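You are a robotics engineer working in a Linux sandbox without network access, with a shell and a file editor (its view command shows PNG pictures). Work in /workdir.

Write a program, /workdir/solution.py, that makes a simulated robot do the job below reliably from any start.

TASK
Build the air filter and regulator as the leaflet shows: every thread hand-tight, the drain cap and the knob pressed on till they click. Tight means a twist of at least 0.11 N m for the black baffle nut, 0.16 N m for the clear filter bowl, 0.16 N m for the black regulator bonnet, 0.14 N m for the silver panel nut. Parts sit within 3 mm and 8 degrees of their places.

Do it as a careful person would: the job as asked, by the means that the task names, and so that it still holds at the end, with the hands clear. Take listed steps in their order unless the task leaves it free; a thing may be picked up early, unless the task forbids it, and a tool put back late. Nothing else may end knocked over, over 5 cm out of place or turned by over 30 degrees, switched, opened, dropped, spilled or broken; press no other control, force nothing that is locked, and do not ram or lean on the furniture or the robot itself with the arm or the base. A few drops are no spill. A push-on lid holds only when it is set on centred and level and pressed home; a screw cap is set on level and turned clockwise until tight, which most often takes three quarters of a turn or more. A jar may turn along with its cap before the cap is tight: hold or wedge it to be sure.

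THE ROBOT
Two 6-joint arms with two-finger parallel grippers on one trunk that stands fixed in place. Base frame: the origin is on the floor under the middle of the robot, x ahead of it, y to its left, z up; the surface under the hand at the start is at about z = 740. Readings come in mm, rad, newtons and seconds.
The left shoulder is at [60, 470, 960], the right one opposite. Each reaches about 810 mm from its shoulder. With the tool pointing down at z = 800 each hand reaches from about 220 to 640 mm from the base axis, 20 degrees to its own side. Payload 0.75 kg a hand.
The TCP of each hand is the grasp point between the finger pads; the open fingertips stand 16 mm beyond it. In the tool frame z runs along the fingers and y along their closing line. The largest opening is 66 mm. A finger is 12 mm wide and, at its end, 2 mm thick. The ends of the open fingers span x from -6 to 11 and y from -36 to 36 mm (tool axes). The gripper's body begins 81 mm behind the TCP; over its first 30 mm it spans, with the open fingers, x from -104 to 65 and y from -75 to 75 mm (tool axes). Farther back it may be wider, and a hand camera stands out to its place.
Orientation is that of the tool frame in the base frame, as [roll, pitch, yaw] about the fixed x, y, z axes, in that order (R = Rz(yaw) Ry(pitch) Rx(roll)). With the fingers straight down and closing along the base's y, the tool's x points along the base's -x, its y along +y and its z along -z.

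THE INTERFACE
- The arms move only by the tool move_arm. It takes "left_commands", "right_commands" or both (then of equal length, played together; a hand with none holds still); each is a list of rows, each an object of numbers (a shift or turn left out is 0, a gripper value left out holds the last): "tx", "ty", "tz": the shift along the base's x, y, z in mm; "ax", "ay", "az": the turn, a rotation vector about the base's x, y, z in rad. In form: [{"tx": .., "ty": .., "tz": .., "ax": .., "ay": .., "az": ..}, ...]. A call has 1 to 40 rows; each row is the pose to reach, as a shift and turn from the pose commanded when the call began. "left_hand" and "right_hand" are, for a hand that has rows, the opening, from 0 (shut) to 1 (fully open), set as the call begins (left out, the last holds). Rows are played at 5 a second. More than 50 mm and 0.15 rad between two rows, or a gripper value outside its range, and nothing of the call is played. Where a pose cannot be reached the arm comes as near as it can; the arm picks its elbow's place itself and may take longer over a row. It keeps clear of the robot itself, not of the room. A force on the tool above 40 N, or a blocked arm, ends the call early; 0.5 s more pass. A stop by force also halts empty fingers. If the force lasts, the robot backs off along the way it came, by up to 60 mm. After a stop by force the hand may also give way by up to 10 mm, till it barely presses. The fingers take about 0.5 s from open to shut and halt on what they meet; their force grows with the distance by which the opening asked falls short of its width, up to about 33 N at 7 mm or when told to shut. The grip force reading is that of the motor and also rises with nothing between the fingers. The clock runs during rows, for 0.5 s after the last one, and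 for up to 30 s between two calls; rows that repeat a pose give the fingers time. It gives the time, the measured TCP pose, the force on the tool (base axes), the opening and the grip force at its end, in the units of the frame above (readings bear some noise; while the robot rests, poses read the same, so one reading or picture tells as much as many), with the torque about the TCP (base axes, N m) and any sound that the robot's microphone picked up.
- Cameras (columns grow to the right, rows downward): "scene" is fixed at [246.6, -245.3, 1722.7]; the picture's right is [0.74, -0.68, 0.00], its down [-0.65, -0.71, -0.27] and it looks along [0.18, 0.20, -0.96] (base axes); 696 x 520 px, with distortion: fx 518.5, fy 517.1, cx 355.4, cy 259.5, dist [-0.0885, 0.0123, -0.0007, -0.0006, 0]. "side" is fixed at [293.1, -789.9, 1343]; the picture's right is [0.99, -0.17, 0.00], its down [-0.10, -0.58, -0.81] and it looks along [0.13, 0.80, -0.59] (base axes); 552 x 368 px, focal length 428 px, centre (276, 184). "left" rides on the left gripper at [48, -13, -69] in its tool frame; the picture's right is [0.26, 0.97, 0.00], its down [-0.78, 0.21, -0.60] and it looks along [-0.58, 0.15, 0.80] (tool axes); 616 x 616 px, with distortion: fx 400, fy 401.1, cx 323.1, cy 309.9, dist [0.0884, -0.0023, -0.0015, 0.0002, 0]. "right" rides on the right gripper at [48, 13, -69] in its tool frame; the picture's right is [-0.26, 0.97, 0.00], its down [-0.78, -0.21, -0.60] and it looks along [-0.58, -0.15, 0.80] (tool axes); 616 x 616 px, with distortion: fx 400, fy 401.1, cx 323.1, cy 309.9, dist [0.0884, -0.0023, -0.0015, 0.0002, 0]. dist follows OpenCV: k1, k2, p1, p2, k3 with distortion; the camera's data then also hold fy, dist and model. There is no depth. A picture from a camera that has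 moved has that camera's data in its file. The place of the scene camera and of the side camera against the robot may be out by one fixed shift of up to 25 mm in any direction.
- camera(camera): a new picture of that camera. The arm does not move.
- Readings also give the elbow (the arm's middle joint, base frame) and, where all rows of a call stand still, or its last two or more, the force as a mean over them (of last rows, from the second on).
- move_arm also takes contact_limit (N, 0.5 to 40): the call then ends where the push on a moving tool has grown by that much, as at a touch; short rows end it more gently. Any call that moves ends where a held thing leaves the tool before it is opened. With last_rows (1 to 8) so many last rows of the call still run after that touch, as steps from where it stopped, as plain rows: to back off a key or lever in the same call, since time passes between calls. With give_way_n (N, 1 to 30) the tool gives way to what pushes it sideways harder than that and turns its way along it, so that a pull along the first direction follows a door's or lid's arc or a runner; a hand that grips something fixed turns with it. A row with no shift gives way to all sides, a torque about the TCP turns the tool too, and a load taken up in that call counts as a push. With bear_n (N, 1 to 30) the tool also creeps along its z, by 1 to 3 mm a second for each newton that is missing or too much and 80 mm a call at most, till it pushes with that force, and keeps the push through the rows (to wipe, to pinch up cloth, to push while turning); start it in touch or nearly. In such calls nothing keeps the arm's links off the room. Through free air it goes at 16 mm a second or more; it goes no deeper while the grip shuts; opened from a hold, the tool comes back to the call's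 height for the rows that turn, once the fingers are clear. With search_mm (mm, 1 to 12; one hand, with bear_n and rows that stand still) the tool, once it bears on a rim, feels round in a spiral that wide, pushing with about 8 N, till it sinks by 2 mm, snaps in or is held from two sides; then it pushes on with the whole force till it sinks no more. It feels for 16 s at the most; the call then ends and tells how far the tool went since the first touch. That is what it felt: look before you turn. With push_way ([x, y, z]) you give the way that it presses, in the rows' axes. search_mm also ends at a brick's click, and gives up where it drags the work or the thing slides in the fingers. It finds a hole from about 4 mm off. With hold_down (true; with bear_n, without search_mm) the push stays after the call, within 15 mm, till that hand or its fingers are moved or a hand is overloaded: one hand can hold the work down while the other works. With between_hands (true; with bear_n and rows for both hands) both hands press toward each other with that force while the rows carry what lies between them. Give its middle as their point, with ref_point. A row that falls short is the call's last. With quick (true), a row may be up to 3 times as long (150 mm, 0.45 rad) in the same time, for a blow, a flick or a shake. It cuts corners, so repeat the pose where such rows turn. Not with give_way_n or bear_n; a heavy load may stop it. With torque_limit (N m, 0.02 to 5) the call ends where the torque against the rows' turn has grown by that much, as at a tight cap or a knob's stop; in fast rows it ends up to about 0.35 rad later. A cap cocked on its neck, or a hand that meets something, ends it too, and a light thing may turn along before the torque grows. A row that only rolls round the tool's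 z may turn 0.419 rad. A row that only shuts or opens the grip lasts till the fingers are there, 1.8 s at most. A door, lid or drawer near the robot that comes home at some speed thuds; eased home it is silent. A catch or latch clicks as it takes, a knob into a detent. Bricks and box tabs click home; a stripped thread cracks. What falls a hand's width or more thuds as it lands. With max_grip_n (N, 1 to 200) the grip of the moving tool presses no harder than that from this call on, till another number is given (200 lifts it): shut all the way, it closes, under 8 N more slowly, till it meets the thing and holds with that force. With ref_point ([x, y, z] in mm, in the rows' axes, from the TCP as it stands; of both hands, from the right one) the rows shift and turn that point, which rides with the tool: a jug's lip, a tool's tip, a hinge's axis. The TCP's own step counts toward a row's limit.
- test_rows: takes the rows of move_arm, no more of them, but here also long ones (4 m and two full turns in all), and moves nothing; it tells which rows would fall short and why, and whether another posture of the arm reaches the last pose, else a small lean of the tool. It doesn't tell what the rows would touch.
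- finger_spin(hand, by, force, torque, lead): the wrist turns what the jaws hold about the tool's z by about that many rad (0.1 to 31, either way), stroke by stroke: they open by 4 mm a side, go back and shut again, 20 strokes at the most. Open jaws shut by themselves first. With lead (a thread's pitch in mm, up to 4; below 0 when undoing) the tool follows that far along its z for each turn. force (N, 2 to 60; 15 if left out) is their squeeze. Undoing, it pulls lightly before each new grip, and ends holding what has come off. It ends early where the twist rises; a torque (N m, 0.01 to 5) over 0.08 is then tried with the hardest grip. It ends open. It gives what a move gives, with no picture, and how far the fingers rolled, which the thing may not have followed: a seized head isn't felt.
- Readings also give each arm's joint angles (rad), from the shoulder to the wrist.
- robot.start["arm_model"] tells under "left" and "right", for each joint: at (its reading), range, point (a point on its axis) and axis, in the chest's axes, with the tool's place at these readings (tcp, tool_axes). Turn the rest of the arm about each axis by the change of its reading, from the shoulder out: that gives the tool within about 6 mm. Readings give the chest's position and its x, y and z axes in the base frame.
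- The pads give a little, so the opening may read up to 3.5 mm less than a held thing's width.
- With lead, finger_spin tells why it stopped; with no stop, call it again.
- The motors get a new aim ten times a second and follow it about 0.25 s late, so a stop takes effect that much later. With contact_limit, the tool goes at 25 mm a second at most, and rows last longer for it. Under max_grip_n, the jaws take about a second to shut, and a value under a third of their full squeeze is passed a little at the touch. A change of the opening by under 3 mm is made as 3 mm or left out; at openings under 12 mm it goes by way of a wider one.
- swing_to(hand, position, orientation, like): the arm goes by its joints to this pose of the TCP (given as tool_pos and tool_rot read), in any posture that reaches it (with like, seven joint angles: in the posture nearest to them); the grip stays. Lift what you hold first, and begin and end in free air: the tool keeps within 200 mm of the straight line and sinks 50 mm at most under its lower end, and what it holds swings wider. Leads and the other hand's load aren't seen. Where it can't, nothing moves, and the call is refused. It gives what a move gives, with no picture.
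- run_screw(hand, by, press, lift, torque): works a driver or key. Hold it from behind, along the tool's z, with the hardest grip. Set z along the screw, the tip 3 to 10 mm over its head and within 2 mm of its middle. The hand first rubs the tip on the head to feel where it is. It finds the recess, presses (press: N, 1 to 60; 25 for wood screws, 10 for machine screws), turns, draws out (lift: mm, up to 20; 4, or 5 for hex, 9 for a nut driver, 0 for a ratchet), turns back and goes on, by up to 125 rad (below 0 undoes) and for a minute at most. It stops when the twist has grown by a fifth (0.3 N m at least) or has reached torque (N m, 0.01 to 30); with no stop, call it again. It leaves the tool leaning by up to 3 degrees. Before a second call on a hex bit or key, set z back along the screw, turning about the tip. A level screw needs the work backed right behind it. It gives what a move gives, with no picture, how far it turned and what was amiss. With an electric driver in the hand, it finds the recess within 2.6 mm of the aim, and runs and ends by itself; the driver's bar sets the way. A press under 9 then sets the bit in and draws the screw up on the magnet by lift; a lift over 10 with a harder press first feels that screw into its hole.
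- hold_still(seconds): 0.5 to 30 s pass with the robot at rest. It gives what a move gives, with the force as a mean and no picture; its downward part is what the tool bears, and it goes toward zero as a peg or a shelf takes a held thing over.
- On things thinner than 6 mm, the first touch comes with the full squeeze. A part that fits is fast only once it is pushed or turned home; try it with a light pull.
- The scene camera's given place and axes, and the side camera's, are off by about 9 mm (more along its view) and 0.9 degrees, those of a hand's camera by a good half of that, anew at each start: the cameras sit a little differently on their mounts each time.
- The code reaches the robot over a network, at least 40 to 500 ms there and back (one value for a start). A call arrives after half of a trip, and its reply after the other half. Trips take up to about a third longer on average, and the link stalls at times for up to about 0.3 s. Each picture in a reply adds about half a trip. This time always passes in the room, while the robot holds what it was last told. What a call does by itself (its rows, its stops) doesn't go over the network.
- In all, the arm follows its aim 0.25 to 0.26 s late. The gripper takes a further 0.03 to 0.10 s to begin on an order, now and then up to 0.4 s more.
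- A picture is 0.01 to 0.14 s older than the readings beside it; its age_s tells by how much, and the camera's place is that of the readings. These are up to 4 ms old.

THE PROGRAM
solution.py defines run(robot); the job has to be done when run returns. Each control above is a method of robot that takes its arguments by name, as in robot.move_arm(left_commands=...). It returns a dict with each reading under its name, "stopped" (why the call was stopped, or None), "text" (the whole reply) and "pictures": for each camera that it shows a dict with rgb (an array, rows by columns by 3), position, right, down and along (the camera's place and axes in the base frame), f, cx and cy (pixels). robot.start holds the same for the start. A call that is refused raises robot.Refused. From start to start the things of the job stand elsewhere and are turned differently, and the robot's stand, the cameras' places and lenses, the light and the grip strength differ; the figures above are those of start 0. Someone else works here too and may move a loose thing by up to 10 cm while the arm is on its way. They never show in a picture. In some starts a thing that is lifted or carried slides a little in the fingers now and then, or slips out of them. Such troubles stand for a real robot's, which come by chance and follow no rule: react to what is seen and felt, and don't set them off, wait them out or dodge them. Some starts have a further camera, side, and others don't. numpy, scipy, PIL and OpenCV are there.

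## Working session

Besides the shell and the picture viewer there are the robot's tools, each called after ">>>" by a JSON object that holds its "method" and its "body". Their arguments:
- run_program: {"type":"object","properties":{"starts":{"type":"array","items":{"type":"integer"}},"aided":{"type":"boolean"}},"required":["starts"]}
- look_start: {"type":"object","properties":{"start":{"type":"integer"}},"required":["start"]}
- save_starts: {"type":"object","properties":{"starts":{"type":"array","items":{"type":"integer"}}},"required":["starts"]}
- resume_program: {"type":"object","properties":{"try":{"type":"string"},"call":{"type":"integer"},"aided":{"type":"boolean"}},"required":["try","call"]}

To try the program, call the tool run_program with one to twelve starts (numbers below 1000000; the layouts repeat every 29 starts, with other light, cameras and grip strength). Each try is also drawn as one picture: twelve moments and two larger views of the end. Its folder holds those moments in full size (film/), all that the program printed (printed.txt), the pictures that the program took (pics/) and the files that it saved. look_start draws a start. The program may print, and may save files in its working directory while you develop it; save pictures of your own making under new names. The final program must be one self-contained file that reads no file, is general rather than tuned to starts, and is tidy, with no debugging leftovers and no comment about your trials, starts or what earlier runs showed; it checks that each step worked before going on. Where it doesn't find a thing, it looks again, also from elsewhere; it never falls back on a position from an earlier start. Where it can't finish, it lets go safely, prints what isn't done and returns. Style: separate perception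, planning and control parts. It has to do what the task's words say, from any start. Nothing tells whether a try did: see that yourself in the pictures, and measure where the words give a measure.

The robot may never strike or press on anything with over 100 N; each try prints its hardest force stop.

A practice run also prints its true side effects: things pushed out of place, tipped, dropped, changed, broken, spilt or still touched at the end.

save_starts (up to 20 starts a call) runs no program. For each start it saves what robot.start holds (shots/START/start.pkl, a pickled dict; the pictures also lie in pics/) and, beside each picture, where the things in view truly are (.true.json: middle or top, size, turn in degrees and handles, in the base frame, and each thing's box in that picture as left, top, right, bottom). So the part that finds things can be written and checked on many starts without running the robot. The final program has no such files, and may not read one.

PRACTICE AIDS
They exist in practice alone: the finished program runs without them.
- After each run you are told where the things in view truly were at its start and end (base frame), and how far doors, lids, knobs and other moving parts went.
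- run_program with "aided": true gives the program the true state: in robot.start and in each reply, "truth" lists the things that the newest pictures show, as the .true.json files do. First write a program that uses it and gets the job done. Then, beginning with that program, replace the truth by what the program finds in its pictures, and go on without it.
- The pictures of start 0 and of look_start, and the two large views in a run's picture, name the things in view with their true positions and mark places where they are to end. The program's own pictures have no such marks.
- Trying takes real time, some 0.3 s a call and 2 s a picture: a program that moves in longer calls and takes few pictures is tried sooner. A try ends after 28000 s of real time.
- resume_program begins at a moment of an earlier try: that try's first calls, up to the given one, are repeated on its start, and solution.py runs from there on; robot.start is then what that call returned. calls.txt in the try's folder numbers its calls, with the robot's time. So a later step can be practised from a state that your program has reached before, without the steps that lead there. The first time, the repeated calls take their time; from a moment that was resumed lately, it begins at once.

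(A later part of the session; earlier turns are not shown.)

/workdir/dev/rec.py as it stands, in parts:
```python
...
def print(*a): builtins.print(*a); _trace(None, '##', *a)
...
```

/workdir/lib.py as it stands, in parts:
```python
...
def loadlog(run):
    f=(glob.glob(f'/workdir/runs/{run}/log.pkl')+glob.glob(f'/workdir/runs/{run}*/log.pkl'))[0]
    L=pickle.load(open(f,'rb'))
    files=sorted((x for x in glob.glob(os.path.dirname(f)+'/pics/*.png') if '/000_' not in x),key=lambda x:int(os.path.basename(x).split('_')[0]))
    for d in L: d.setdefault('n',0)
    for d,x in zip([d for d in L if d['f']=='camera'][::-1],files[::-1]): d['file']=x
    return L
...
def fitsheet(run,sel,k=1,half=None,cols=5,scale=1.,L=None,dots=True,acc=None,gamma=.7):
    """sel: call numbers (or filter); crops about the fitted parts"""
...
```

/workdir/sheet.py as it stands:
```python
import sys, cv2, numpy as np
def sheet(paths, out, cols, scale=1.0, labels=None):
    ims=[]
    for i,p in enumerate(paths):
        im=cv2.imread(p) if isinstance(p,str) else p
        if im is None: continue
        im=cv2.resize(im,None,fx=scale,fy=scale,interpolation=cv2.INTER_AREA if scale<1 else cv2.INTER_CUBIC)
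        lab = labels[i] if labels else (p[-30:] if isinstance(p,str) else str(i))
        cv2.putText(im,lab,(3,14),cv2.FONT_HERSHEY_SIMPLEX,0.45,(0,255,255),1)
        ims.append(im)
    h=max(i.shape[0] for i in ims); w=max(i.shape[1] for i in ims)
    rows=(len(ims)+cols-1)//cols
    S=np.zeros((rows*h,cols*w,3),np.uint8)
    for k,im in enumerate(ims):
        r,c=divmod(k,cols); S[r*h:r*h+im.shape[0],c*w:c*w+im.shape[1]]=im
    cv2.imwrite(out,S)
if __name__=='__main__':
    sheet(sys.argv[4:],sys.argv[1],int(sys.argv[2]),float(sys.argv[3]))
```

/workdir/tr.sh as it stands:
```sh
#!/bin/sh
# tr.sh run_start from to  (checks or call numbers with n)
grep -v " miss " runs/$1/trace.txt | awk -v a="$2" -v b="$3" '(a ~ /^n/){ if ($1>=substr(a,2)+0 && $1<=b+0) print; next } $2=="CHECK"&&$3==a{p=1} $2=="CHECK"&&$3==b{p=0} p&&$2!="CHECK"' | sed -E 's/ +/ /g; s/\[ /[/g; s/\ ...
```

>>> {"method": "run_program", "body": {"starts": [2,5,10,11,16,19,24,27,28], "aided": true}}

```text
start 2: the program ran to its end; ended at 2572 s after 1308 calls; force stops 0; side effects: none; picture: runs/040_start2/film.png
truly, at the start (base frame, mm): red bowl seal middle [345.0, 170.0, 761.0], turned -90.0 degrees; white swirl vane middle [345.0, 250.0, 758.0], turned -90.0 degrees; bronze filter element middle [345.0, 325.0, 768.0], turned -90.0 degrees; black bowl guard middle [465.0, 325.0, 782.0], turned -90.0 degrees; small valve spring middle [284.0, -164.0, 746.0], turned 89.0 degrees; brass poppet middle [324.0, -42.0, 767.0], turned 110.0 degrees; white valve seat middle [345.0, -250.0, 763.0], turned -90.0 degrees; black diaphragm middle [303.0, 69.0, 759.0], turned 176.0 degrees; green main spring middle [316.0, 14.0, 768.0], turned -68.0 degrees; steel spring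 button middle [410.0, -227.0, 759.0], turned 86.0 degrees; black baffle nut middle [319.0, 376.0, 755.0], turned 75.0 degrees; clear filter bowl middle [540.0, 240.0, 800.0], turned -90.0 degrees; orange drain cap middle [430.0, 245.0, 759.0], turned -90.0 degrees; black regulator bonnet middle [510.0, -253.0, 778.0], turned -146.0 degrees; silver panel nut middle [633.0, -104.0, 745.0], turned 137.0 degrees; blue adjusting knob middle [550.0, -135.0, 767.0], turned -141.0 degrees
truly, at the end (base frame, mm): red bowl seal middle [491.0, 84.0, 804.0], turned -96.0 degrees; white swirl vane middle [491.0, 84.0, 822.0], turned -90.0 degrees; bronze filter element middle [492.0, 84.0, 844.0], turned -60.0 degrees; black bowl guard middle [491.0, 84.0, 832.0], turned -101.0 degrees; small valve spring middle [491.0, -11.0, 815.0], turned -113.0 degrees; white valve seat middle [491.0, -11.0, 827.0], turned -28.0 degrees; black diaphragm middle [491.0, -12.0, 846.0], turned 148.0 degrees; green main spring middle [491.0, -13.0, 859.0], turned -46.0 degrees; steel spring button middle [491.0, -12.0, 876.0], turned 147.0 degrees; black baffle nut middle [491.0, 84.0, 867.0], turned -68.0 degrees; clear filter bowl middle [491.0, 84.0, 855.0], turned -100.0 degrees; orange drain cap middle [491.0, 84.0, 901.0], turned -92.0 degrees; black regulator bonnet middle [491.0, -12.0, 847.0], turned -131.0 degrees; silver panel nut middle [491.0, -12.0, 856.0], turned 156.0 degrees; blue adjusting knob middle [491.0, -12.0, 880.0], turned -132.0 degrees
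Setback, green main spring: it is not where it was
!! 979 move_arm stopped in row 4 (right hand): the held thing left the tool [reset]
Setback, silver panel nut: stopped in row 4 (right hand): the held thing left the tool; the commanded pose is now the measured one
!! 1007 move_arm stopped in row 4 (right hand): the held thing left the tool [reset]
Setback, silver panel nut: stopped in row 4 (right hand): the held thing left the tool; the commanded pose is now the measured one
!! 1033 move_arm stopped in row 4 (right hand): the held thing left the tool [reset]
Setback, silver panel nut: stopped in row 4 (right hand): the held thing left the tool; the commanded pose is now the measured one
!! 1060 move_arm stopped in row 4 (right hand): the held thing left the tool [reset]
Setback, silver panel nut: stopped in row 4 (right hand): the held thing left the tool; the commanded pose is now the measured one
!! 1089 move_arm stopped in row 4 (right hand): the held thing left the tool [reset]
Setback, silver panel nut: stopped in row 4 (right hand): the held thing left the tool; the commanded pose is now the measured one
!! 1117 move_arm stopped in row 4 (right hand): the held thing left the tool [reset]
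Setback, silver panel nut: stopped in row 4 (right hand): the held thing left the tool; the commanded pose is now the measured one
!! 1248 move_arm heard: snap
!! 1303 move_arm heard: snap
All parts are home.
calls 1308 real 4825 cpu 284 MB 395

start 5: the program ran to its end; ended at 2364 s after 1239 calls; force stops 0; side effects: none; picture: runs/040_start5/film.png
truly, at the start (base frame, mm): red bowl seal middle [395.0, 120.0, 761.0], turned -90.0 degrees; white swirl vane middle [395.0, 200.0, 758.0], turned -90.0 degrees; bronze filter element middle [395.0, 275.0, 768.0], turned -90.0 degrees; black bowl guard middle [515.0, 275.0, 782.0], turned -90.0 degrees; small valve spring middle [335.0, -169.0, 751.0], turned 162.0 degrees; brass poppet middle [362.0, -112.0, 767.0], turned 38.0 degrees; white valve seat middle [395.0, -300.0, 763.0], turned -90.0 degrees; black diaphragm middle [458.0, -315.0, 759.0], turned 50.0 degrees; green main spring middle [410.0, -250.0, 768.0], turned 81.0 degrees; steel spring button middle [624.0, -333.0, 759.0], turned 24.0 degrees; black baffle nut middle [490.0, 120.0, 759.0], turned -90.0 degrees; clear filter bowl middle [590.0, 190.0, 800.0], turned -90.0 degrees; orange drain cap middle [480.0, 195.0, 759.0], turned -90.0 degrees; black regulator bonnet middle [548.0, -316.0, 778.0], turned 175.0 degrees; silver panel nut middle [631.0, -18.0, 757.0], turned -81.0 degrees; blue adjusting knob middle [669.0, -275.0, 755.0], turned -179.0 degrees
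truly, at the end (base frame, mm): red bowl seal middle [541.0, 33.0, 805.0], turned -55.0 degrees; white swirl vane middle [541.0, 32.0, 822.0], turned -130.0 degrees; bronze filter element middle [541.0, 34.0, 844.0], turned -146.0 degrees; black bowl guard middle [541.0, 34.0, 832.0], turned -130.0 degrees; small valve spring middle [541.0, -63.0, 815.0], turned -163.0 degrees; brass poppet middle [540.0, -63.0, 832.0], turned 55.0 degrees; white valve seat middle [540.0, -62.0, 827.0], turned -120.0 degrees; black diaphragm middle [541.0, -63.0, 846.0], turned 100.0 degrees; green main spring middle [540.0, -63.0, 859.0], turned 50.0 degrees; steel spring button middle [540.0, -62.0, 876.0], turned 75.0 degrees; black baffle nut middle [541.0, 33.0, 867.0], turned -131.0 degrees; clear filter bowl middle [541.0, 33.0, 855.0], turned -111.0 degrees; orange drain cap middle [541.0, 33.0, 901.0], turned -131.0 degrees; black regulator bonnet middle [541.0, -63.0, 847.0], turned -162.0 degrees; silver panel nut middle [541.0, -63.0, 856.0], turned -125.0 degrees; blue adjusting knob middle [541.0, -63.0, 880.0], turned -139.0 degrees
!! 1044 move_arm stopped in row 4 (right hand): the held thing left the tool [reset]
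Setback, silver panel nut: stopped in row 4 (right hand): the held thing left the tool; the commanded pose is now the measured one
!! 1176 move_arm heard: snap
!! 1234 move_arm heard: snap
All parts are home.
calls 1239 real 4991 cpu 303 MB 385

start 10: the program ran to its end; ended at 2187 s after 1183 calls; force stops 0; side effects: none; picture: runs/040_start10/film.png
truly, at the start (base frame, mm): red bowl seal middle [395.0, 20.0, 761.0], turned -90.0 degrees; white swirl vane middle [395.0, 100.0, 758.0], turned -90.0 degrees; bronze filter element middle [395.0, 175.0, 768.0], turned -90.0 degrees; black bowl guard middle [515.0, 175.0, 782.0], turned -90.0 degrees; small valve spring middle [461.0, -265.0, 763.0], turned 102.0 degrees; brass poppet middle [370.0, -227.0, 767.0], turned -160.0 degrees; white valve seat middle [395.0, -400.0, 763.0], turned -90.0 degrees; black diaphragm middle [629.0, -86.0, 759.0], turned -73.0 degrees; green main spring middle [480.0, -325.0, 768.0], turned -90.0 degrees; steel spring button middle [379.0, -135.0, 759.0], turned -106.0 degrees; black baffle nut middle [331.0, 60.0, 754.0], turned 120.0 degrees; clear filter bowl middle [590.0, 90.0, 800.0], turned -90.0 degrees; orange drain cap middle [480.0, 95.0, 759.0], turned -90.0 degrees; black regulator bonnet middle [549.0, -399.0, 778.0], turned 7.0 degrees; silver panel nut middle [729.0, -381.0, 745.0], turned 118.0 degrees; blue adjusting knob middle [594.0, -291.0, 767.0], turned -139.0 degrees
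truly, at the end (base frame, mm): red bowl seal middle [539.0, -67.0, 804.0], turned -102.0 degrees; white swirl vane middle [539.0, -66.0, 822.0], turned -104.0 degrees; bronze filter element middle [539.0, -67.0, 844.0], turned -127.0 degrees; black bowl guard middle [539.0, -67.0, 832.0], turned -30.0 degrees; white valve seat middle [538.0, -162.0, 827.0], turned -72.0 degrees; black diaphragm middle [539.0, -162.0, 846.0], turned 128.0 degrees; green main spring middle [540.0, -162.0, 859.0], turned -59.0 degrees; black baffle nut middle [539.0, -67.0, 867.0], turned -16.0 degrees; clear filter bowl middle [539.0, -67.0, 855.0], turned -130.0 degrees; orange drain cap middle [539.0, -67.0, 901.0], turned -103.0 degrees; black regulator bonnet middle [540.0, -163.0, 847.0], turned 98.0 degrees; silver panel nut middle [540.0, -163.0, 856.0], turned 136.0 degrees; blue adjusting knob middle [540.0, -163.0, 880.0], turned -128.0 degrees; filter parts board middle [495.0, -115.0, 751.0], turned -90.0 degrees; filter regulator body middle [540.0, -115.0, 811.0], turned -90.0 degrees
!! 1124 move_arm heard: snap
!! 1178 move_arm heard: snap
All parts are home.
calls 1183 real 4303 cpu 237 MB 384

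start 11: the program ran to its end; ended at 2172 s after 1111 calls; force stops 0; side effects: none; picture: runs/040_start11/film.png
truly, at the start (base frame, mm): red bowl seal middle [345.0, 120.0, 761.0], turned -90.0 degrees; white swirl vane middle [345.0, 200.0, 758.0], turned -90.0 degrees; bronze filter element middle [345.0, 275.0, 768.0], turned -90.0 degrees; black bowl guard middle [465.0, 275.0, 782.0], turned -90.0 degrees; small valve spring middle [277.0, -105.0, 751.0], turned -146.0 degrees; brass poppet middle [373.0, -144.0, 767.0], turned 18.0 degrees; white valve seat middle [345.0, -300.0, 763.0], turned -90.0 degrees; black diaphragm middle [493.0, 129.0, 759.0], turned -89.0 degrees; green main spring middle [434.0, -190.0, 768.0], turned -10.0 degrees; steel spring button middle [417.0, -321.0, 759.0], turned 29.0 degrees; black baffle nut middle [586.0, 287.0, 759.0], turned -101.0 degrees; clear filter bowl middle [540.0, 190.0, 800.0], turned -90.0 degrees; orange drain cap middle [430.0, 195.0, 759.0], turned -90.0 degrees; black regulator bonnet middle [564.0, -359.0, 767.0], turned -94.0 degrees; silver panel nut middle [591.0, -27.0, 757.0], turned -37.0 degrees; blue adjusting knob middle [535.0, -271.0, 767.0], turned 105.0 degrees
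truly, at the end (base frame, mm): red bowl seal middle [491.0, 33.0, 804.0], turned -103.0 degrees; white swirl vane middle [491.0, 33.0, 822.0], turned -140.0 degrees; bronze filter element middle [491.0, 32.0, 844.0], turned -152.0 degrees; black bowl guard middle [491.0, 33.0, 832.0], turned -140.0 degrees; small valve spring middle [491.0, -63.0, 815.0], turned 109.0 degrees; brass poppet middle [491.0, -62.0, 832.0], turned 27.0 degrees; white valve seat middle [492.0, -62.0, 827.0], turned -40.0 degrees; black diaphragm middle [491.0, -63.0, 846.0], turned -132.0 degrees; green main spring middle [490.0, -63.0, 859.0], turned -25.0 degrees; steel spring button middle [491.0, -63.0, 876.0], turned 70.0 degrees; black baffle nut middle [491.0, 33.0, 867.0], turned -139.0 degrees; clear filter bowl middle [491.0, 33.0, 855.0], turned -124.0 degrees; orange drain cap middle [491.0, 33.0, 901.0], turned -120.0 degrees; black regulator bonnet middle [491.0, -63.0, 847.0], turned -157.0 degrees; silver panel nut middle [491.0, -63.0, 856.0], turned 135.0 degrees; blue adjusting knob middle [491.0, -63.0, 880.0], turned 124.0 degrees
!! 1053 move_arm heard: snap
!! 1106 move_arm heard: snap
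All parts are home.
calls 1111 real 4416 cpu 292 MB 384

start 16: the program ran to its end; ended at 1463 s after 653 calls; force stops 0; side effects: none; picture: runs/040_start16/film.png
truly, at the start (base frame, mm): red bowl seal middle [395.0, 20.0, 761.0], turned -90.0 degrees; white swirl vane middle [395.0, 100.0, 758.0], turned -90.0 degrees; bronze filter element middle [395.0, 175.0, 768.0], turned -90.0 degrees; black bowl guard middle [515.0, 175.0, 782.0], turned -90.0 degrees; small valve spring middle [385.0, -294.0, 763.0], turned 93.0 degrees; brass poppet middle [347.0, -184.0, 767.0], turned 172.0 degrees; white valve seat middle [395.0, -400.0, 763.0], turned -90.0 degrees; black diaphragm middle [633.0, -45.0, 759.0], turned 87.0 degrees; green main spring middle [315.0, -65.0, 751.0], turned -81.0 degrees; steel spring button middle [382.0, -145.0, 759.0], turned -146.0 degrees; black baffle nut middle [338.0, 75.0, 756.0], turned -19.0 degrees; clear filter bowl middle [590.0, 90.0, 800.0], turned -90.0 degrees; orange drain cap middle [480.0, 95.0, 759.0], turned -90.0 degrees; black regulator bonnet middle [688.0, -497.0, 766.0], turned -35.0 degrees; silver panel nut middle [675.0, -178.0, 745.0], turned 78.0 degrees; blue adjusting knob middle [672.0, -355.0, 755.0], turned -44.0 degrees
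truly, at the end (base frame, mm): red bowl seal middle [539.0, -67.0, 804.0], turned -91.0 degrees; white swirl vane middle [539.0, -68.0, 822.0], turned -108.0 degrees; bronze filter element middle [540.0, -67.0, 844.0], turned -136.0 degrees; black bowl guard middle [515.0, 175.0, 782.0], turned -90.0 degrees; small valve spring middle [540.0, -163.0, 815.0], turned 98.0 degrees; brass poppet middle [540.0, -163.0, 832.0], turned 164.0 degrees; white valve seat middle [541.0, -163.0, 827.0], turned -68.0 degrees; black diaphragm middle [635.0, -42.0, 759.0], turned 89.0 degrees; green main spring middle [315.0, -65.0, 751.0], turned -81.0 degrees; steel spring button middle [382.0, -145.0, 759.0], turned -146.0 degrees; black baffle nut middle [338.0, 75.0, 756.0], turned -19.0 degrees; clear filter bowl middle [571.0, -301.0, 800.0], turned -142.0 degrees; orange drain cap middle [480.0, 95.0, 759.0], turned -90.0 degrees; black regulator bonnet middle [688.0, -497.0, 766.0], turned -35.0 degrees; silver panel nut middle [675.0, -178.0, 745.0], turned 78.0 degrees; blue adjusting knob middle [672.0, -355.0, 755.0], turned -44.0 degrees
!! 61 move_arm stopped in row 5 (right hand): the held thing left the tool [reset]
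Setback, black diaphragm: stopped in row 5 (right hand): the held thing left the tool; the commanded pose is now the measured one
Setback, white valve seat: it is not where it was
Setback, black diaphragm: there is no way to take it
Setback, black diaphragm: there is no way to take it
Setback, black diaphragm: there is no way to take it
Setback, black diaphragm: there is no way to take it
Setback, black diaphragm: there is no way to take it
Setback, black diaphragm: there is no way to take it
Setback, black diaphragm: there is no way to take it
Setback, black diaphragm: there is no way to take it
Stopped: gave up on: black diaphragm
Not done: black diaphragm, black baffle nut, green main spring, steel spring button, black regulator bonnet, clear filter bowl, silver panel nut, black bowl guard, blue adjusting knob, orange drain cap
calls 653 real 1807 cpu 316 MB 400

start 19: the program ran to its end; ended at 2165 s after 1125 calls; force stops 0; side effects: none; picture: runs/040_start19/film.png
truly, at the start (base frame, mm): red bowl seal middle [345.0, 120.0, 761.0], turned -90.0 degrees; white swirl vane middle [345.0, 200.0, 758.0], turned -90.0 degrees; bronze filter element middle [345.0, 275.0, 768.0], turned -90.0 degrees; black bowl guard middle [465.0, 275.0, 782.0], turned -90.0 degrees; small valve spring middle [322.0, -79.0, 763.0], turned 85.0 degrees; brass poppet middle [381.0, -187.0, 767.0], turned -179.0 degrees; white valve seat middle [345.0, -300.0, 763.0], turned -90.0 degrees; black diaphragm middle [334.0, 53.0, 759.0], turned -149.0 degrees; green main spring middle [367.0, -252.0, 768.0], turned 129.0 degrees; steel spring button middle [299.0, -274.0, 759.0], turned 114.0 degrees; black baffle nut middle [329.0, -29.0, 759.0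], turned -81.0 degrees; clear filter bowl middle [540.0, 190.0, 800.0], turned -90.0 degrees; orange drain cap middle [430.0, 195.0, 759.0], turned -90.0 degrees; black regulator bonnet middle [606.0, -5.0, 767.0], turned -14.0 degrees; silver panel nut middle [586.0, -226.0, 757.0], turned -58.0 degrees; blue adjusting knob middle [606.0, -131.0, 764.0], turned 55.0 degrees
truly, at the end (base frame, mm): red bowl seal middle [490.0, 33.0, 805.0], turned -114.0 degrees; white swirl vane middle [492.0, 32.0, 822.0], turned -130.0 degrees; bronze filter element middle [491.0, 33.0, 844.0], turned -151.0 degrees; black bowl guard middle [490.0, 34.0, 832.0], turned -133.0 degrees; small valve spring middle [490.0, -63.0, 815.0], turned 73.0 degrees; brass poppet middle [491.0, -63.0, 832.0], turned 172.0 degrees; white valve seat middle [490.0, -62.0, 827.0], turned -120.0 degrees; black diaphragm middle [491.0, -62.0, 846.0], turned -160.0 degrees; green main spring middle [491.0, -62.0, 859.0], turned 111.0 degrees; steel spring button middle [491.0, -62.0, 876.0], turned 74.0 degrees; black baffle nut middle [491.0, 33.0, 867.0], turned -99.0 degrees; clear filter bowl middle [491.0, 33.0, 855.0], turned -110.0 degrees; orange drain cap middle [491.0, 33.0, 901.0], turned -128.0 degrees; black regulator bonnet middle [491.0, -63.0, 847.0], turned -108.0 degrees; silver panel nut middle [491.0, -63.0, 856.0], turned -48.0 degrees; blue adjusting knob middle [491.0, -63.0, 880.0], turned 111.0 degrees
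!! 1066 move_arm heard: snap
!! 1120 move_arm heard: snap
All parts are home.
calls 1125 real 4291 cpu 330 MB 398

start 24: the program ran to its end; ended at 2426 s after 1125 calls; force stops 0; side effects: none; picture: runs/040_start24/film.png
truly, at the start (base frame, mm): red bowl seal middle [345.0, 70.0, 761.0], turned -90.0 degrees; white swirl vane middle [345.0, 150.0, 758.0], turned -90.0 degrees; bronze filter element middle [345.0, 225.0, 768.0], turned -90.0 degrees; black bowl guard middle [465.0, 225.0, 782.0], turned -90.0 degrees; small valve spring middle [321.0, -202.0, 763.0], turned 119.0 degrees; brass poppet middle [279.0, -219.0, 755.0], turned -139.0 degrees; white valve seat middle [345.0, -350.0, 763.0], turned -90.0 degrees; black diaphragm middle [411.0, -316.0, 759.0], turned 21.0 degrees; green main spring middle [328.0, -33.0, 768.0], turned 121.0 degrees; steel spring button middle [283.0, -322.0, 747.0], turned -177.0 degrees; black baffle nut middle [307.0, -86.0, 759.0], turned 171.0 degrees; clear filter bowl middle [540.0, 140.0, 800.0], turned -90.0 degrees; orange drain cap middle [430.0, 145.0, 759.0], turned -90.0 degrees; black regulator bonnet middle [574.0, -378.0, 778.0], turned 171.0 degrees; silver panel nut middle [604.0, -124.0, 754.0], turned 139.0 degrees; blue adjusting knob middle [629.0, -240.0, 755.0], turned -119.0 degrees
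truly, at the end (base frame, mm): red bowl seal middle [491.0, -17.0, 804.0], turned -102.0 degrees; white swirl vane middle [492.0, -16.0, 822.0], turned -131.0 degrees; bronze filter element middle [492.0, -16.0, 844.0], turned -158.0 degrees; black bowl guard middle [492.0, -17.0, 832.0], turned -125.0 degrees; small valve spring middle [491.0, -112.0, 815.0], turned 130.0 degrees; brass poppet middle [491.0, -112.0, 832.0], turned -99.0 degrees; white valve seat middle [491.0, -113.0, 827.0], turned -68.0 degrees; black diaphragm middle [491.0, -112.0, 846.0], turned 41.0 degrees; green main spring middle [491.0, -112.0, 859.0], turned 112.0 degrees; steel spring button middle [491.0, -112.0, 876.0], turned -156.0 degrees; black baffle nut middle [491.0, -16.0, 867.0], turned -178.0 degrees; clear filter bowl middle [491.0, -16.0, 855.0], turned -127.0 degrees; orange drain cap middle [491.0, -16.0, 901.0], turned -130.0 degrees; black regulator bonnet middle [491.0, -112.0, 847.0], turned -149.0 degrees; silver panel nut middle [491.0, -112.0, 856.0], turned 126.0 degrees; blue adjusting knob middle [491.0, -112.0, 880.0], turned -90.0 degrees
Setback, steel spring button: it does not show between the fingers
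!! 1066 move_arm heard: snap
!! 1119 move_arm heard: snap
All parts are home.
calls 1125 real 4676 cpu 264 MB 384

start 27: the program ran to its end; ended at 2351 s after 1250 calls; force stops 0; side effects: none; picture: runs/040_start27/film.png
truly, at the start (base frame, mm): red bowl seal middle [395.0, 120.0, 761.0], turned -90.0 degrees; white swirl vane middle [395.0, 200.0, 758.0], turned -90.0 degrees; bronze filter element middle [395.0, 275.0, 768.0], turned -90.0 degrees; black bowl guard middle [515.0, 275.0, 782.0], turned -90.0 degrees; small valve spring middle [376.0, -246.0, 763.0], turned 161.0 degrees; brass poppet middle [434.0, -160.0, 767.0], turned 26.0 degrees; white valve seat middle [395.0, -300.0, 763.0], turned -90.0 degrees; black diaphragm middle [490.0, -150.0, 759.0], turned -90.0 degrees; green main spring middle [438.0, -374.0, 751.0], turned -179.0 degrees; steel spring button middle [617.0, -327.0, 759.0], turned 17.0 degrees; black baffle nut middle [367.0, -16.0, 759.0], turned -58.0 degrees; clear filter bowl middle [590.0, 190.0, 800.0], turned -90.0 degrees; orange drain cap middle [480.0, 195.0, 759.0], turned -90.0 degrees; black regulator bonnet middle [467.0, -392.0, 766.0], turned 13.0 degrees; silver panel nut middle [664.0, -178.0, 752.0], turned 155.0 degrees; blue adjusting knob middle [560.0, -154.0, 767.0], turned -114.0 degrees
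truly, at the end (base frame, mm): red bowl seal middle [541.0, 34.0, 805.0], turned -84.0 degrees; white swirl vane middle [541.0, 33.0, 822.0], turned -48.0 degrees; bronze filter element middle [540.0, 34.0, 844.0], turned -41.0 degrees; black bowl guard middle [541.0, 34.0, 832.0], turned -77.0 degrees; small valve spring middle [540.0, -62.0, 815.0], turned -160.0 degrees; brass poppet middle [540.0, -63.0, 832.0], turned 36.0 degrees; white valve seat middle [540.0, -63.0, 827.0], turned -31.0 degrees; black diaphragm middle [541.0, -63.0, 846.0], turned -89.0 degrees; green main spring middle [541.0, -63.0, 859.0], turned -143.0 degrees; steel spring button middle [541.0, -62.0, 876.0], turned 49.0 degrees; black baffle nut middle [541.0, 34.0, 867.0], turned -33.0 degrees; clear filter bowl middle [541.0, 34.0, 855.0], turned -100.0 degrees; orange drain cap middle [541.0, 34.0, 901.0], turned -62.0 degrees; black regulator bonnet middle [541.0, -62.0, 847.0], turned -83.0 degrees; silver panel nut middle [541.0, -62.0, 856.0], turned 166.0 degrees; blue adjusting knob middle [541.0, -62.0, 880.0], turned -125.0 degrees
!! 1167 move_arm heard: snap
!! 1245 move_arm heard: snap
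All parts are home.
calls 1250 real 4848 cpu 279 MB 388

start 28: the program ran to its end; ended at 2422 s after 1094 calls; force stops 0; side effects: none; picture: runs/040_start28/film.png
truly, at the start (base frame, mm): red bowl seal middle [345.0, 170.0, 761.0], turned -90.0 degrees; white swirl vane middle [345.0, 250.0, 758.0], turned -90.0 degrees; bronze filter element middle [345.0, 325.0, 768.0], turned -90.0 degrees; black bowl guard middle [465.0, 325.0, 782.0], turned -90.0 degrees; small valve spring middle [410.0, -41.0, 763.0], turned -53.0 degrees; brass poppet middle [390.0, -91.0, 767.0], turned 146.0 degrees; white valve seat middle [345.0, -250.0, 763.0], turned -90.0 degrees; black diaphragm middle [314.0, -7.0, 759.0], turned 35.0 degrees; green main spring middle [341.0, -206.0, 768.0], turned -134.0 degrees; steel spring button middle [282.0, -218.0, 747.0], turned -131.0 degrees; black baffle nut middle [581.0, 337.0, 759.0], turned -120.0 degrees; clear filter bowl middle [540.0, 240.0, 800.0], turned -90.0 degrees; orange drain cap middle [430.0, 245.0, 759.0], turned -90.0 degrees; black regulator bonnet middle [480.0, -253.0, 778.0], turned -54.0 degrees; silver panel nut middle [611.0, 32.0, 752.0], turned -55.0 degrees; blue adjusting knob middle [617.0, -89.0, 755.0], turned -70.0 degrees
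truly, at the end (base frame, mm): red bowl seal middle [490.0, 85.0, 804.0], turned -98.0 degrees; white swirl vane middle [490.0, 85.0, 822.0], turned -89.0 degrees; bronze filter element middle [491.0, 85.0, 844.0], turned -129.0 degrees; black bowl guard middle [491.0, 85.0, 832.0], turned -109.0 degrees; small valve spring middle [491.0, -12.0, 815.0], turned -65.0 degrees; brass poppet middle [491.0, -11.0, 832.0], turned 147.0 degrees; black diaphragm middle [491.0, -11.0, 846.0], turned 5.0 degrees; black baffle nut middle [491.0, 84.0, 867.0], turned 145.0 degrees; clear filter bowl middle [491.0, 84.0, 855.0], turned -99.0 degrees; orange drain cap middle [491.0, 84.0, 901.0], turned -100.0 degrees; black regulator bonnet middle [491.0, -12.0, 847.0], turned -131.0 degrees; silver panel nut middle [491.0, -12.0, 856.0], turned -3.0 degrees; blue adjusting knob middle [491.0, -12.0, 880.0], turned -42.0 degrees
!! 1034 move_arm heard: snap
!! 1089 move_arm heard: snap
All parts are home.
calls 1094 real 4593 cpu 250 MB 385
```

```bash
cd /workdir; W=150 sh tr.sh 040_start2 n950 1165; cat > /tmp/a.py <<'E'
exec(open('lib.py').read())
L=loadlog('040_start2')
for d in L:
    if 965<=d['n']<=981 and d['f']=='move_arm':
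        h='left' if 'left_commands' in d['k'] else 'right'
        print(d['n'],h[0],d['r'][h+'_tool_pos'],d['r'][h+'_ft_force'],d['r'][h+'_grip_width'],d['r'][h+'_grasp_force'],[ (t['centre'],t['yaw'],t['tilt']) for t in d['r'].get('truth',[]) if 'panel' in t['name']])
E
python3 - < /tmp/a.py
```

```text
954 turn 16 1.7 [14, 1, 6, 3, 2, 3] 44.2
964 turn 22.6 1.2 [10, 1, 3, 3, 2, 4] 43.9
974 turn 22.6 0.6 [10, 3, 1, 6, 14, 37] 44.4
979 ## !! 979 move_arm stopped in row 4 (right hand): the held thing left the tool [reset]
979 ## Setback, panel nut: stopped in row 4 (right hand): the held thing left the tool; the commanded pose is now the measuone
991 examined panel nut True [0.1 -0. 98. 0.2 0. ] TRUE [2, 0, 97] y156 t0
991 CHECK on12
991 stroke right h4/w46/r14 t40 s110 c0 20
1007 ## !! 1007 move_arm stopped in row 4 (right hand): the held thing left the tool [reset]
1007 ## Setback, panel nut: stopped in row 4 (right hand): the held thing left the tool; the commanded pose is now the measuone
1019 examined panel nut True [0.1 -0.1 98.1 -0.1 0.1] TRUE [2, 0, 97] y156 t0
1019 CHECK on12
1019 stroke right h4/w46/r14 t40 s110 c0 20
1033 ## !! 1033 move_arm stopped in row 4 (right hand): the held thing left the tool [reset]
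1033 ## Setback, panel nut: stopped in row 4 (right hand): the held thing left the tool; the commanded pose is now the measuone
1045 examined panel nut True [0.1 -0. 98. -0.1 0.1] TRUE [2, 0, 97] y156 t0
1045 CHECK on12
1045 stroke right h4/w46/r14 t40 s110 c0 20
1060 ## !! 1060 move_arm stopped in row 4 (right hand): the held thing left the tool [reset]
1060 ## Setback, panel nut: stopped in row 4 (right hand): the held thing left the tool; the commanded pose is now the measuone
1072 examined panel nut True [0.1 -0. 98.1 -0.2 0.1] TRUE [2, 0, 97] y156 t0
1072 CHECK on12
1072 stroke right h4/w46/r14 t40 s110 c0 20
1089 ## !! 1089 move_arm stopped in row 4 (right hand): the held thing left the tool [reset]
1089 ## Setback, panel nut: stopped in row 4 (right hand): the held thing left the tool; the commanded pose is now the measuone
1101 examined panel nut True [0.1 -0.1 98.1 -0. 0.1] TRUE [2, 0, 97] y156 t0
1101 CHECK on12
1101 stroke right h4/w46/r14 t40 s110 c0 20
1117 ## !! 1117 move_arm stopped in row 4 (right hand): the held thing left the tool [reset]
1117 ## Setback, panel nut: stopped in row 4 (right hand): the held thing left the tool; the commanded pose is now the measuone
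1129 examined panel nut True [0.1 0. 98.1 -0.1 0. ] TRUE [2, 0, 97] y156 t0
1129 CHECK on12
1129 stroke right h4/w46/r14 t40 s110 c0 20
1143 turn 22.6 0.3 [55] 43.9
1148 turn 22.6 0.2 [52] 43.9
1152 tight 2 [-0. -0. 97.9 -0.1 -0.1] TRUE [2, -0, 97] y156 t0
1152 CHECK 13
1156 found bowl guard 0.63 e1
1156 carry bowl guard True 2 left h54/w57/r14 t20 s320 c0 [-24.8 241.2 -2.7 -0.3 -0. ]
965 r [479.6, 2.7, 877.8] [6.4, 12.4, -1.1] 60.0 0.0 [([491.0, -12.0, 857.0], -91.0, 0)]
966 r [489.3, -12.1, 867.2] [-15.4, -11.8, 0.1] 60.0 0.2 [([491.0, -12.0, 857.0], -91.0, 0)]
968 r [489.6, -12.8, 867.0] [-1.7, -0.7, 0.1] 43.9 19.3 [([491.0, -12.0, 857.0], -87.0, 0)]
969 r [486.6, -13.1, 869.0] [10.5, 6.0, 1.4] 43.9 19.6 [([491.0, -12.0, 857.0], -106.0, 0)]
970 r [483.5, -11.3, 872.3] [8.7, 6.0, 1.9] 44.2 19.3 [([491.0, -12.0, 857.0], -127.0, 0)]
971 r [480.4, -6.1, 876.0] [4.8, 5.1, 0.0] 44.2 18.9 [([491.0, -12.0, 857.0], -148.0, 0)]
972 r [477.2, -0.9, 877.2] [-9.9, -13.3, 4.3] 43.9 19.3 [([491.0, -12.0, 857.0], -169.0, 0)]
973 r [478.0, 1.8, 877.8] [-9.1, -14.9, 4.6] 44.2 19.5 [([491.0, -12.0, 856.0], 171.0, 0)]
974 r [480.1, 2.7, 878.4] [-8.6, -17.3, 2.7] 44.4 21.1 [([491.0, -12.0, 856.0], 156.0, 0)]
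975 r [479.8, 2.2, 877.5] [2.5, 3.4, -0.6] 60.5 0.1 [([491.0, -12.0, 856.0], 156.0, 0)]
976 r [489.0, -11.0, 866.2] [-15.5, -10.4, 0.8] 60.5 0.0 [([491.0, -12.0, 856.0], 156.0, 0)]
978 r [489.3, -11.4, 866.2] [-1.5, -1.3, -0.3] 43.9 19.4 [([491.0, -12.0, 856.0], 156.0, 0)]
979 r [486.7, -10.8, 875.4] [-6.8, -5.6, -0.2] 30.1 18.8 [([491.0, -12.0, 856.0], 156.0, 0)]
980 l [292.7, 382.1, 1018.1] [0.5, 0.2, 2.0] 64.4 0.1 [([491.0, -12.0, 856.0], 156.0, 0)]
981 r [486.3, -10.9, 875.4] [-6.1, -4.4, -1.0] 40.2 0.1 [([491.0, -12.0, 856.0], 156.0, 0)]
```

View /workdir/runs/040_start19/film.png

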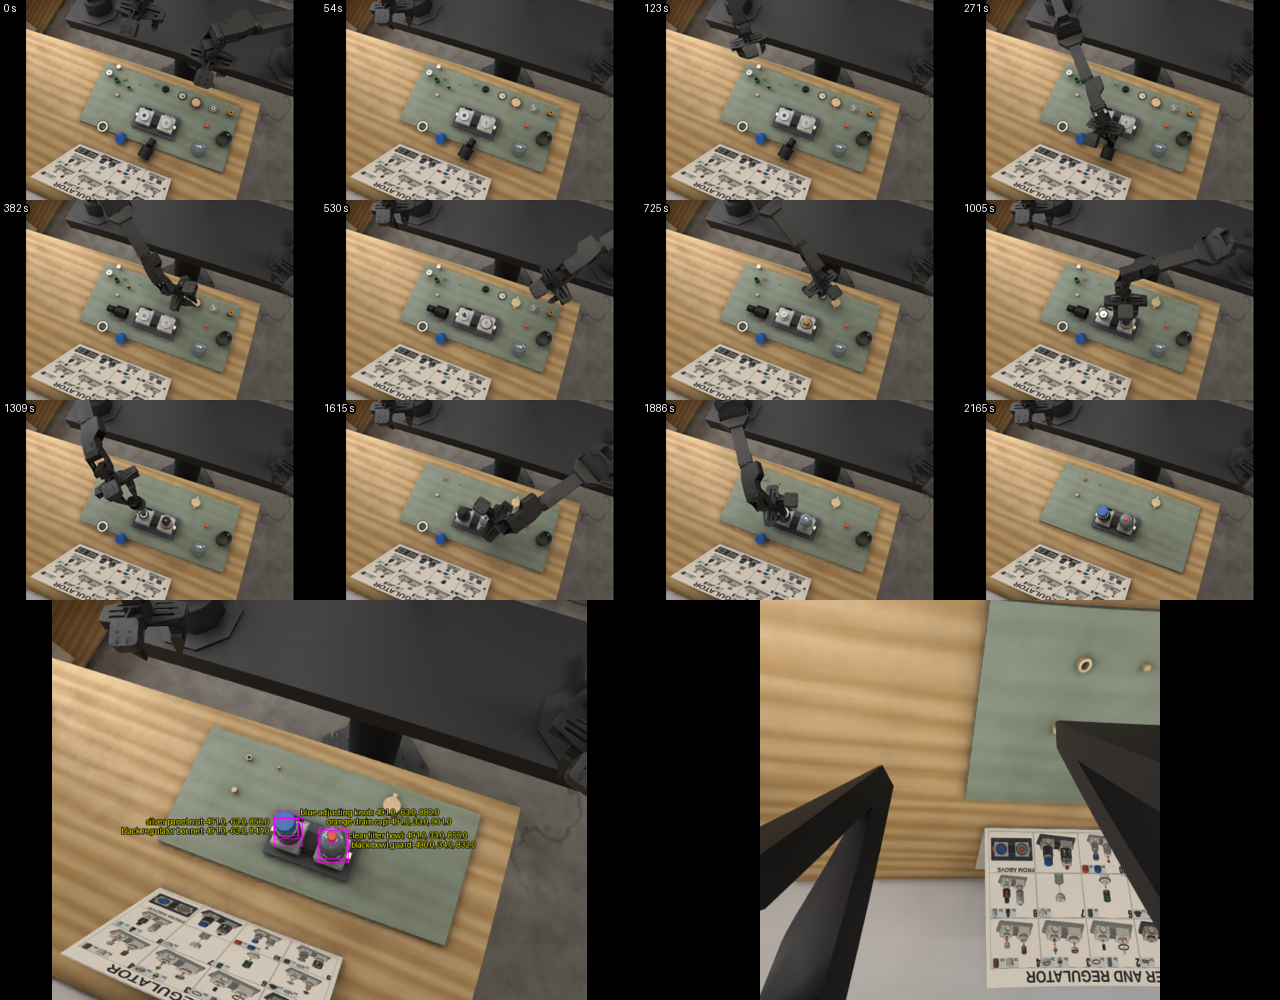

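```bash
cd /workdir && W=150 sh tr.sh 040_start16 n0 80; for s in 5 24 28 11 10 19 27; do grep -A4 " carry .* False" runs/040_start$s/trace.txt | grep -v " miss " | grep " carry \| pick \| held "| sed -E 's/ +/ /g' | cut -c1-120; done; cat > /tmp/a.py <<'E'
exec(open('lib.py').read())
L=loadlog('040_start16')
for d in L:
    if 48<=d['n']<=63 and d['f']=='move_arm':
        h='left' if 'left_commands' in d['k'] else 'right'
        print(d['n'],h[0],d['r'][h+'_tool_pos'],d['r'][h+'_joint angles'],d['r'][h+'_ft_force'],d['r'][h+'_grip_width'],[ (t['centre'],t['yaw'],t['tilt']) for t in d['r'].get('truth',[]) if 'diaph' in t['name']])
fitsheet('040_start16',range(44,72),L=L,cols=3,scale=.7)
E
python3 - < /tmp/a.py
```

```text
45 found bonnet 0.59 e9
48 found diaphragm 0.78 e6
48 carry diaphragm False 12 right h10/w14/r8 t-25 s340 c0 [93.6 118.2 -1.8 0. -0. ]
60 pick right h10/w14/r8 t-25 s190 c-24 11.6
61 ## !! 61 move_arm stopped in row 5 (right hand): the held thing left the tool [reset]
61 ## Setback, diaphragm: stopped in row 5 (right hand): the held thing left the tool; the commanded pose is now the measuone
68 CHECK 0
71 found valve spring 0.48 e6
71 carry valve spring True 1.8 right h18/w12/r14 t5 s30 c0 [-156.3 -131. -2.2 -0. 0. ]
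30 carry silver panel nut False 26.5 right h6/w7/r7 t-30 s130 c0 [92. 45.4 -2.2 -0.1 -0. ]
40 pick right h6/w7/r5 t-27 s185 c-36 5.6
42 held 1 [ 1.5 -1. -5.3 1. 1.2 0.4]
602 carry steel spring button False 2.2 right h11/w22/r14 t5 s30 c0 [ 84.2 -269.9 -2.3 -0. -0. ]
613 pick right h11/w22/r14 t5 s350 c0 21.1
615 held 1 [-0.2 -0.1 0.3 -0.2 0.2 0. ]
35 carry silver panel nut False 8.0 left h6/w46/r14 t60 s0 c0 [119.4 44.6 -6.4 18.6 -0.2]
46 pick left h6/w46/r14 t60 s305 c0 45.6
48 held 1 [-1.9 -0.7 1.9 -0. -1.2 0.1]
41 carry silver panel nut False 8.4 right h6/w46/r14 t-30 s0 c0 [101.9 36.7 -2.4 0. -0. ]
53 pick right h6/w46/r14 t-27 s210 c0 45.2
55 held 1 [ 0.7 -0.1 -0. 0. 0.7 0. ]
42 carry black diaphragm False 5.4 right h8/w14/r14 t-30 s90 c0 [89.3 77.5 -1.7 0. -0. ]
54 pick right h8/w14/r14 t-30 s240 c0 12.8
56 held 1 [-0.5 -0. -0.3 0.1 0.4 -0.1]
657 carry black regulator bonnet False 4.4 right h40/w52/r14 t60 s320 c0 [ -33.5 -218.9 24.6 55.2 -15.3]
50 carry black regulator bonnet False 7.3 right h76/w31/r14 t-70 s180 c0 [160.5 50. 11.9 -56.3 10.8]
60 pick right h76/w31/r14 t-70 s160 c12 30.0
62 held 1 [-1.7 0. -1.8 0.3 3.8 0.7]
606 carry black regulator bonnet False 3.7 right h40/w52/r14 t50 s350 c0 [ -63.4 -373. 11.6 -12.6 55.9]
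614 pick right h40/w52/r14 t50 s10 c0 51.8
616 held 1 [ 0.4 0.1 0.4 0.1 0.3 -0.1]
49 r [579.0, -55.8, 911.8] [0.71, 1.0, 0.0, 0.499, -0.127, 1.23, 0.377] [-0.2, 0.0, -5.7] 65.9 [([633.0, -45.0, 759.0], 87.0, 0)]
50 r [578.1, -56.2, 903.7] [0.71, 1.002, 0.0, 0.52, -0.127, 1.218, 0.38] [-5.2, -4.9, -5.1] 21.9 [([633.0, -45.0, 759.0], 87.0, 0)]
51 r [623.8, -54.1, 921.4] [0.579, 1.025, 0.0, 0.492, 0.236, 1.025, -2.641] [-18.1, -10.8, -2.1] 21.9 [([633.0, -45.0, 759.0], 87.0, 0)]
52 r [630.2, -54.8, 819.6] [0.572, 1.127, 0.0, 0.628, 0.286, 0.792, -2.822] [-2.7, -1.8, 3.2] 21.9 [([633.0, -45.0, 759.0], 87.0, 0)]
54 r [629.1, -56.6, 795.0] [0.571, 1.161, 0.0, 0.642, 0.297, 0.754, -2.838] [-11.9, -6.5, 3.5] 21.9 [([633.0, -45.0, 759.0], 87.0, 0)]
56 r [633.6, -54.4, 790.5] [0.571, 1.176, 0.0, 0.639, 0.304, 0.714, -2.843] [5.6, 2.2, 2.1] 21.9 [([633.0, -45.0, 759.0], 87.0, 0)]
58 r [631.9, -53.7, 786.9] [0.571, 1.182, 0.0, 0.637, 0.314, 0.717, -2.857] [-1.3, 0.2, 2.8] 21.9 [([633.0, -45.0, 759.0], 87.0, 0)]
59 r [630.3, -55.8, 781.7] [0.572, 1.187, 0.0, 0.639, 0.305, 0.724, -2.854] [-12.4, -7.3, 6.1] 21.6 [([633.0, -45.0, 759.0], 86.0, 2)]
60 r [631.3, -55.4, 784.7] [0.572, 1.185, 0.0, 0.634, 0.304, 0.726, -2.848] [-11.9, -6.7, 1.8] 11.6 [([634.0, -43.0, 760.0], 86.0, 2)]
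61 r [628.6, -56.1, 794.9] [0.571, 1.166, 0.0, 0.63, 0.298, 0.766, -2.841] [-14.5, -7.3, -0.6] 0.0 [([635.0, -42.0, 759.0], 89.0, 0)]
62 r [628.7, -56.1, 795.0] [0.571, 1.166, 0.0, 0.63, 0.298, 0.766, -2.841] [-13.8, -8.7, 1.2] 0.0 [([635.0, -42.0, 759.0], 89.0, 0)]
63 r [629.3, -56.4, 794.8] [0.571, 1.168, 0.0, 0.628, 0.293, 0.766, -2.841] [5.7, 3.8, 0.3] 21.9 [([635.0, -42.0, 759.0], 89.0, 0)]
```

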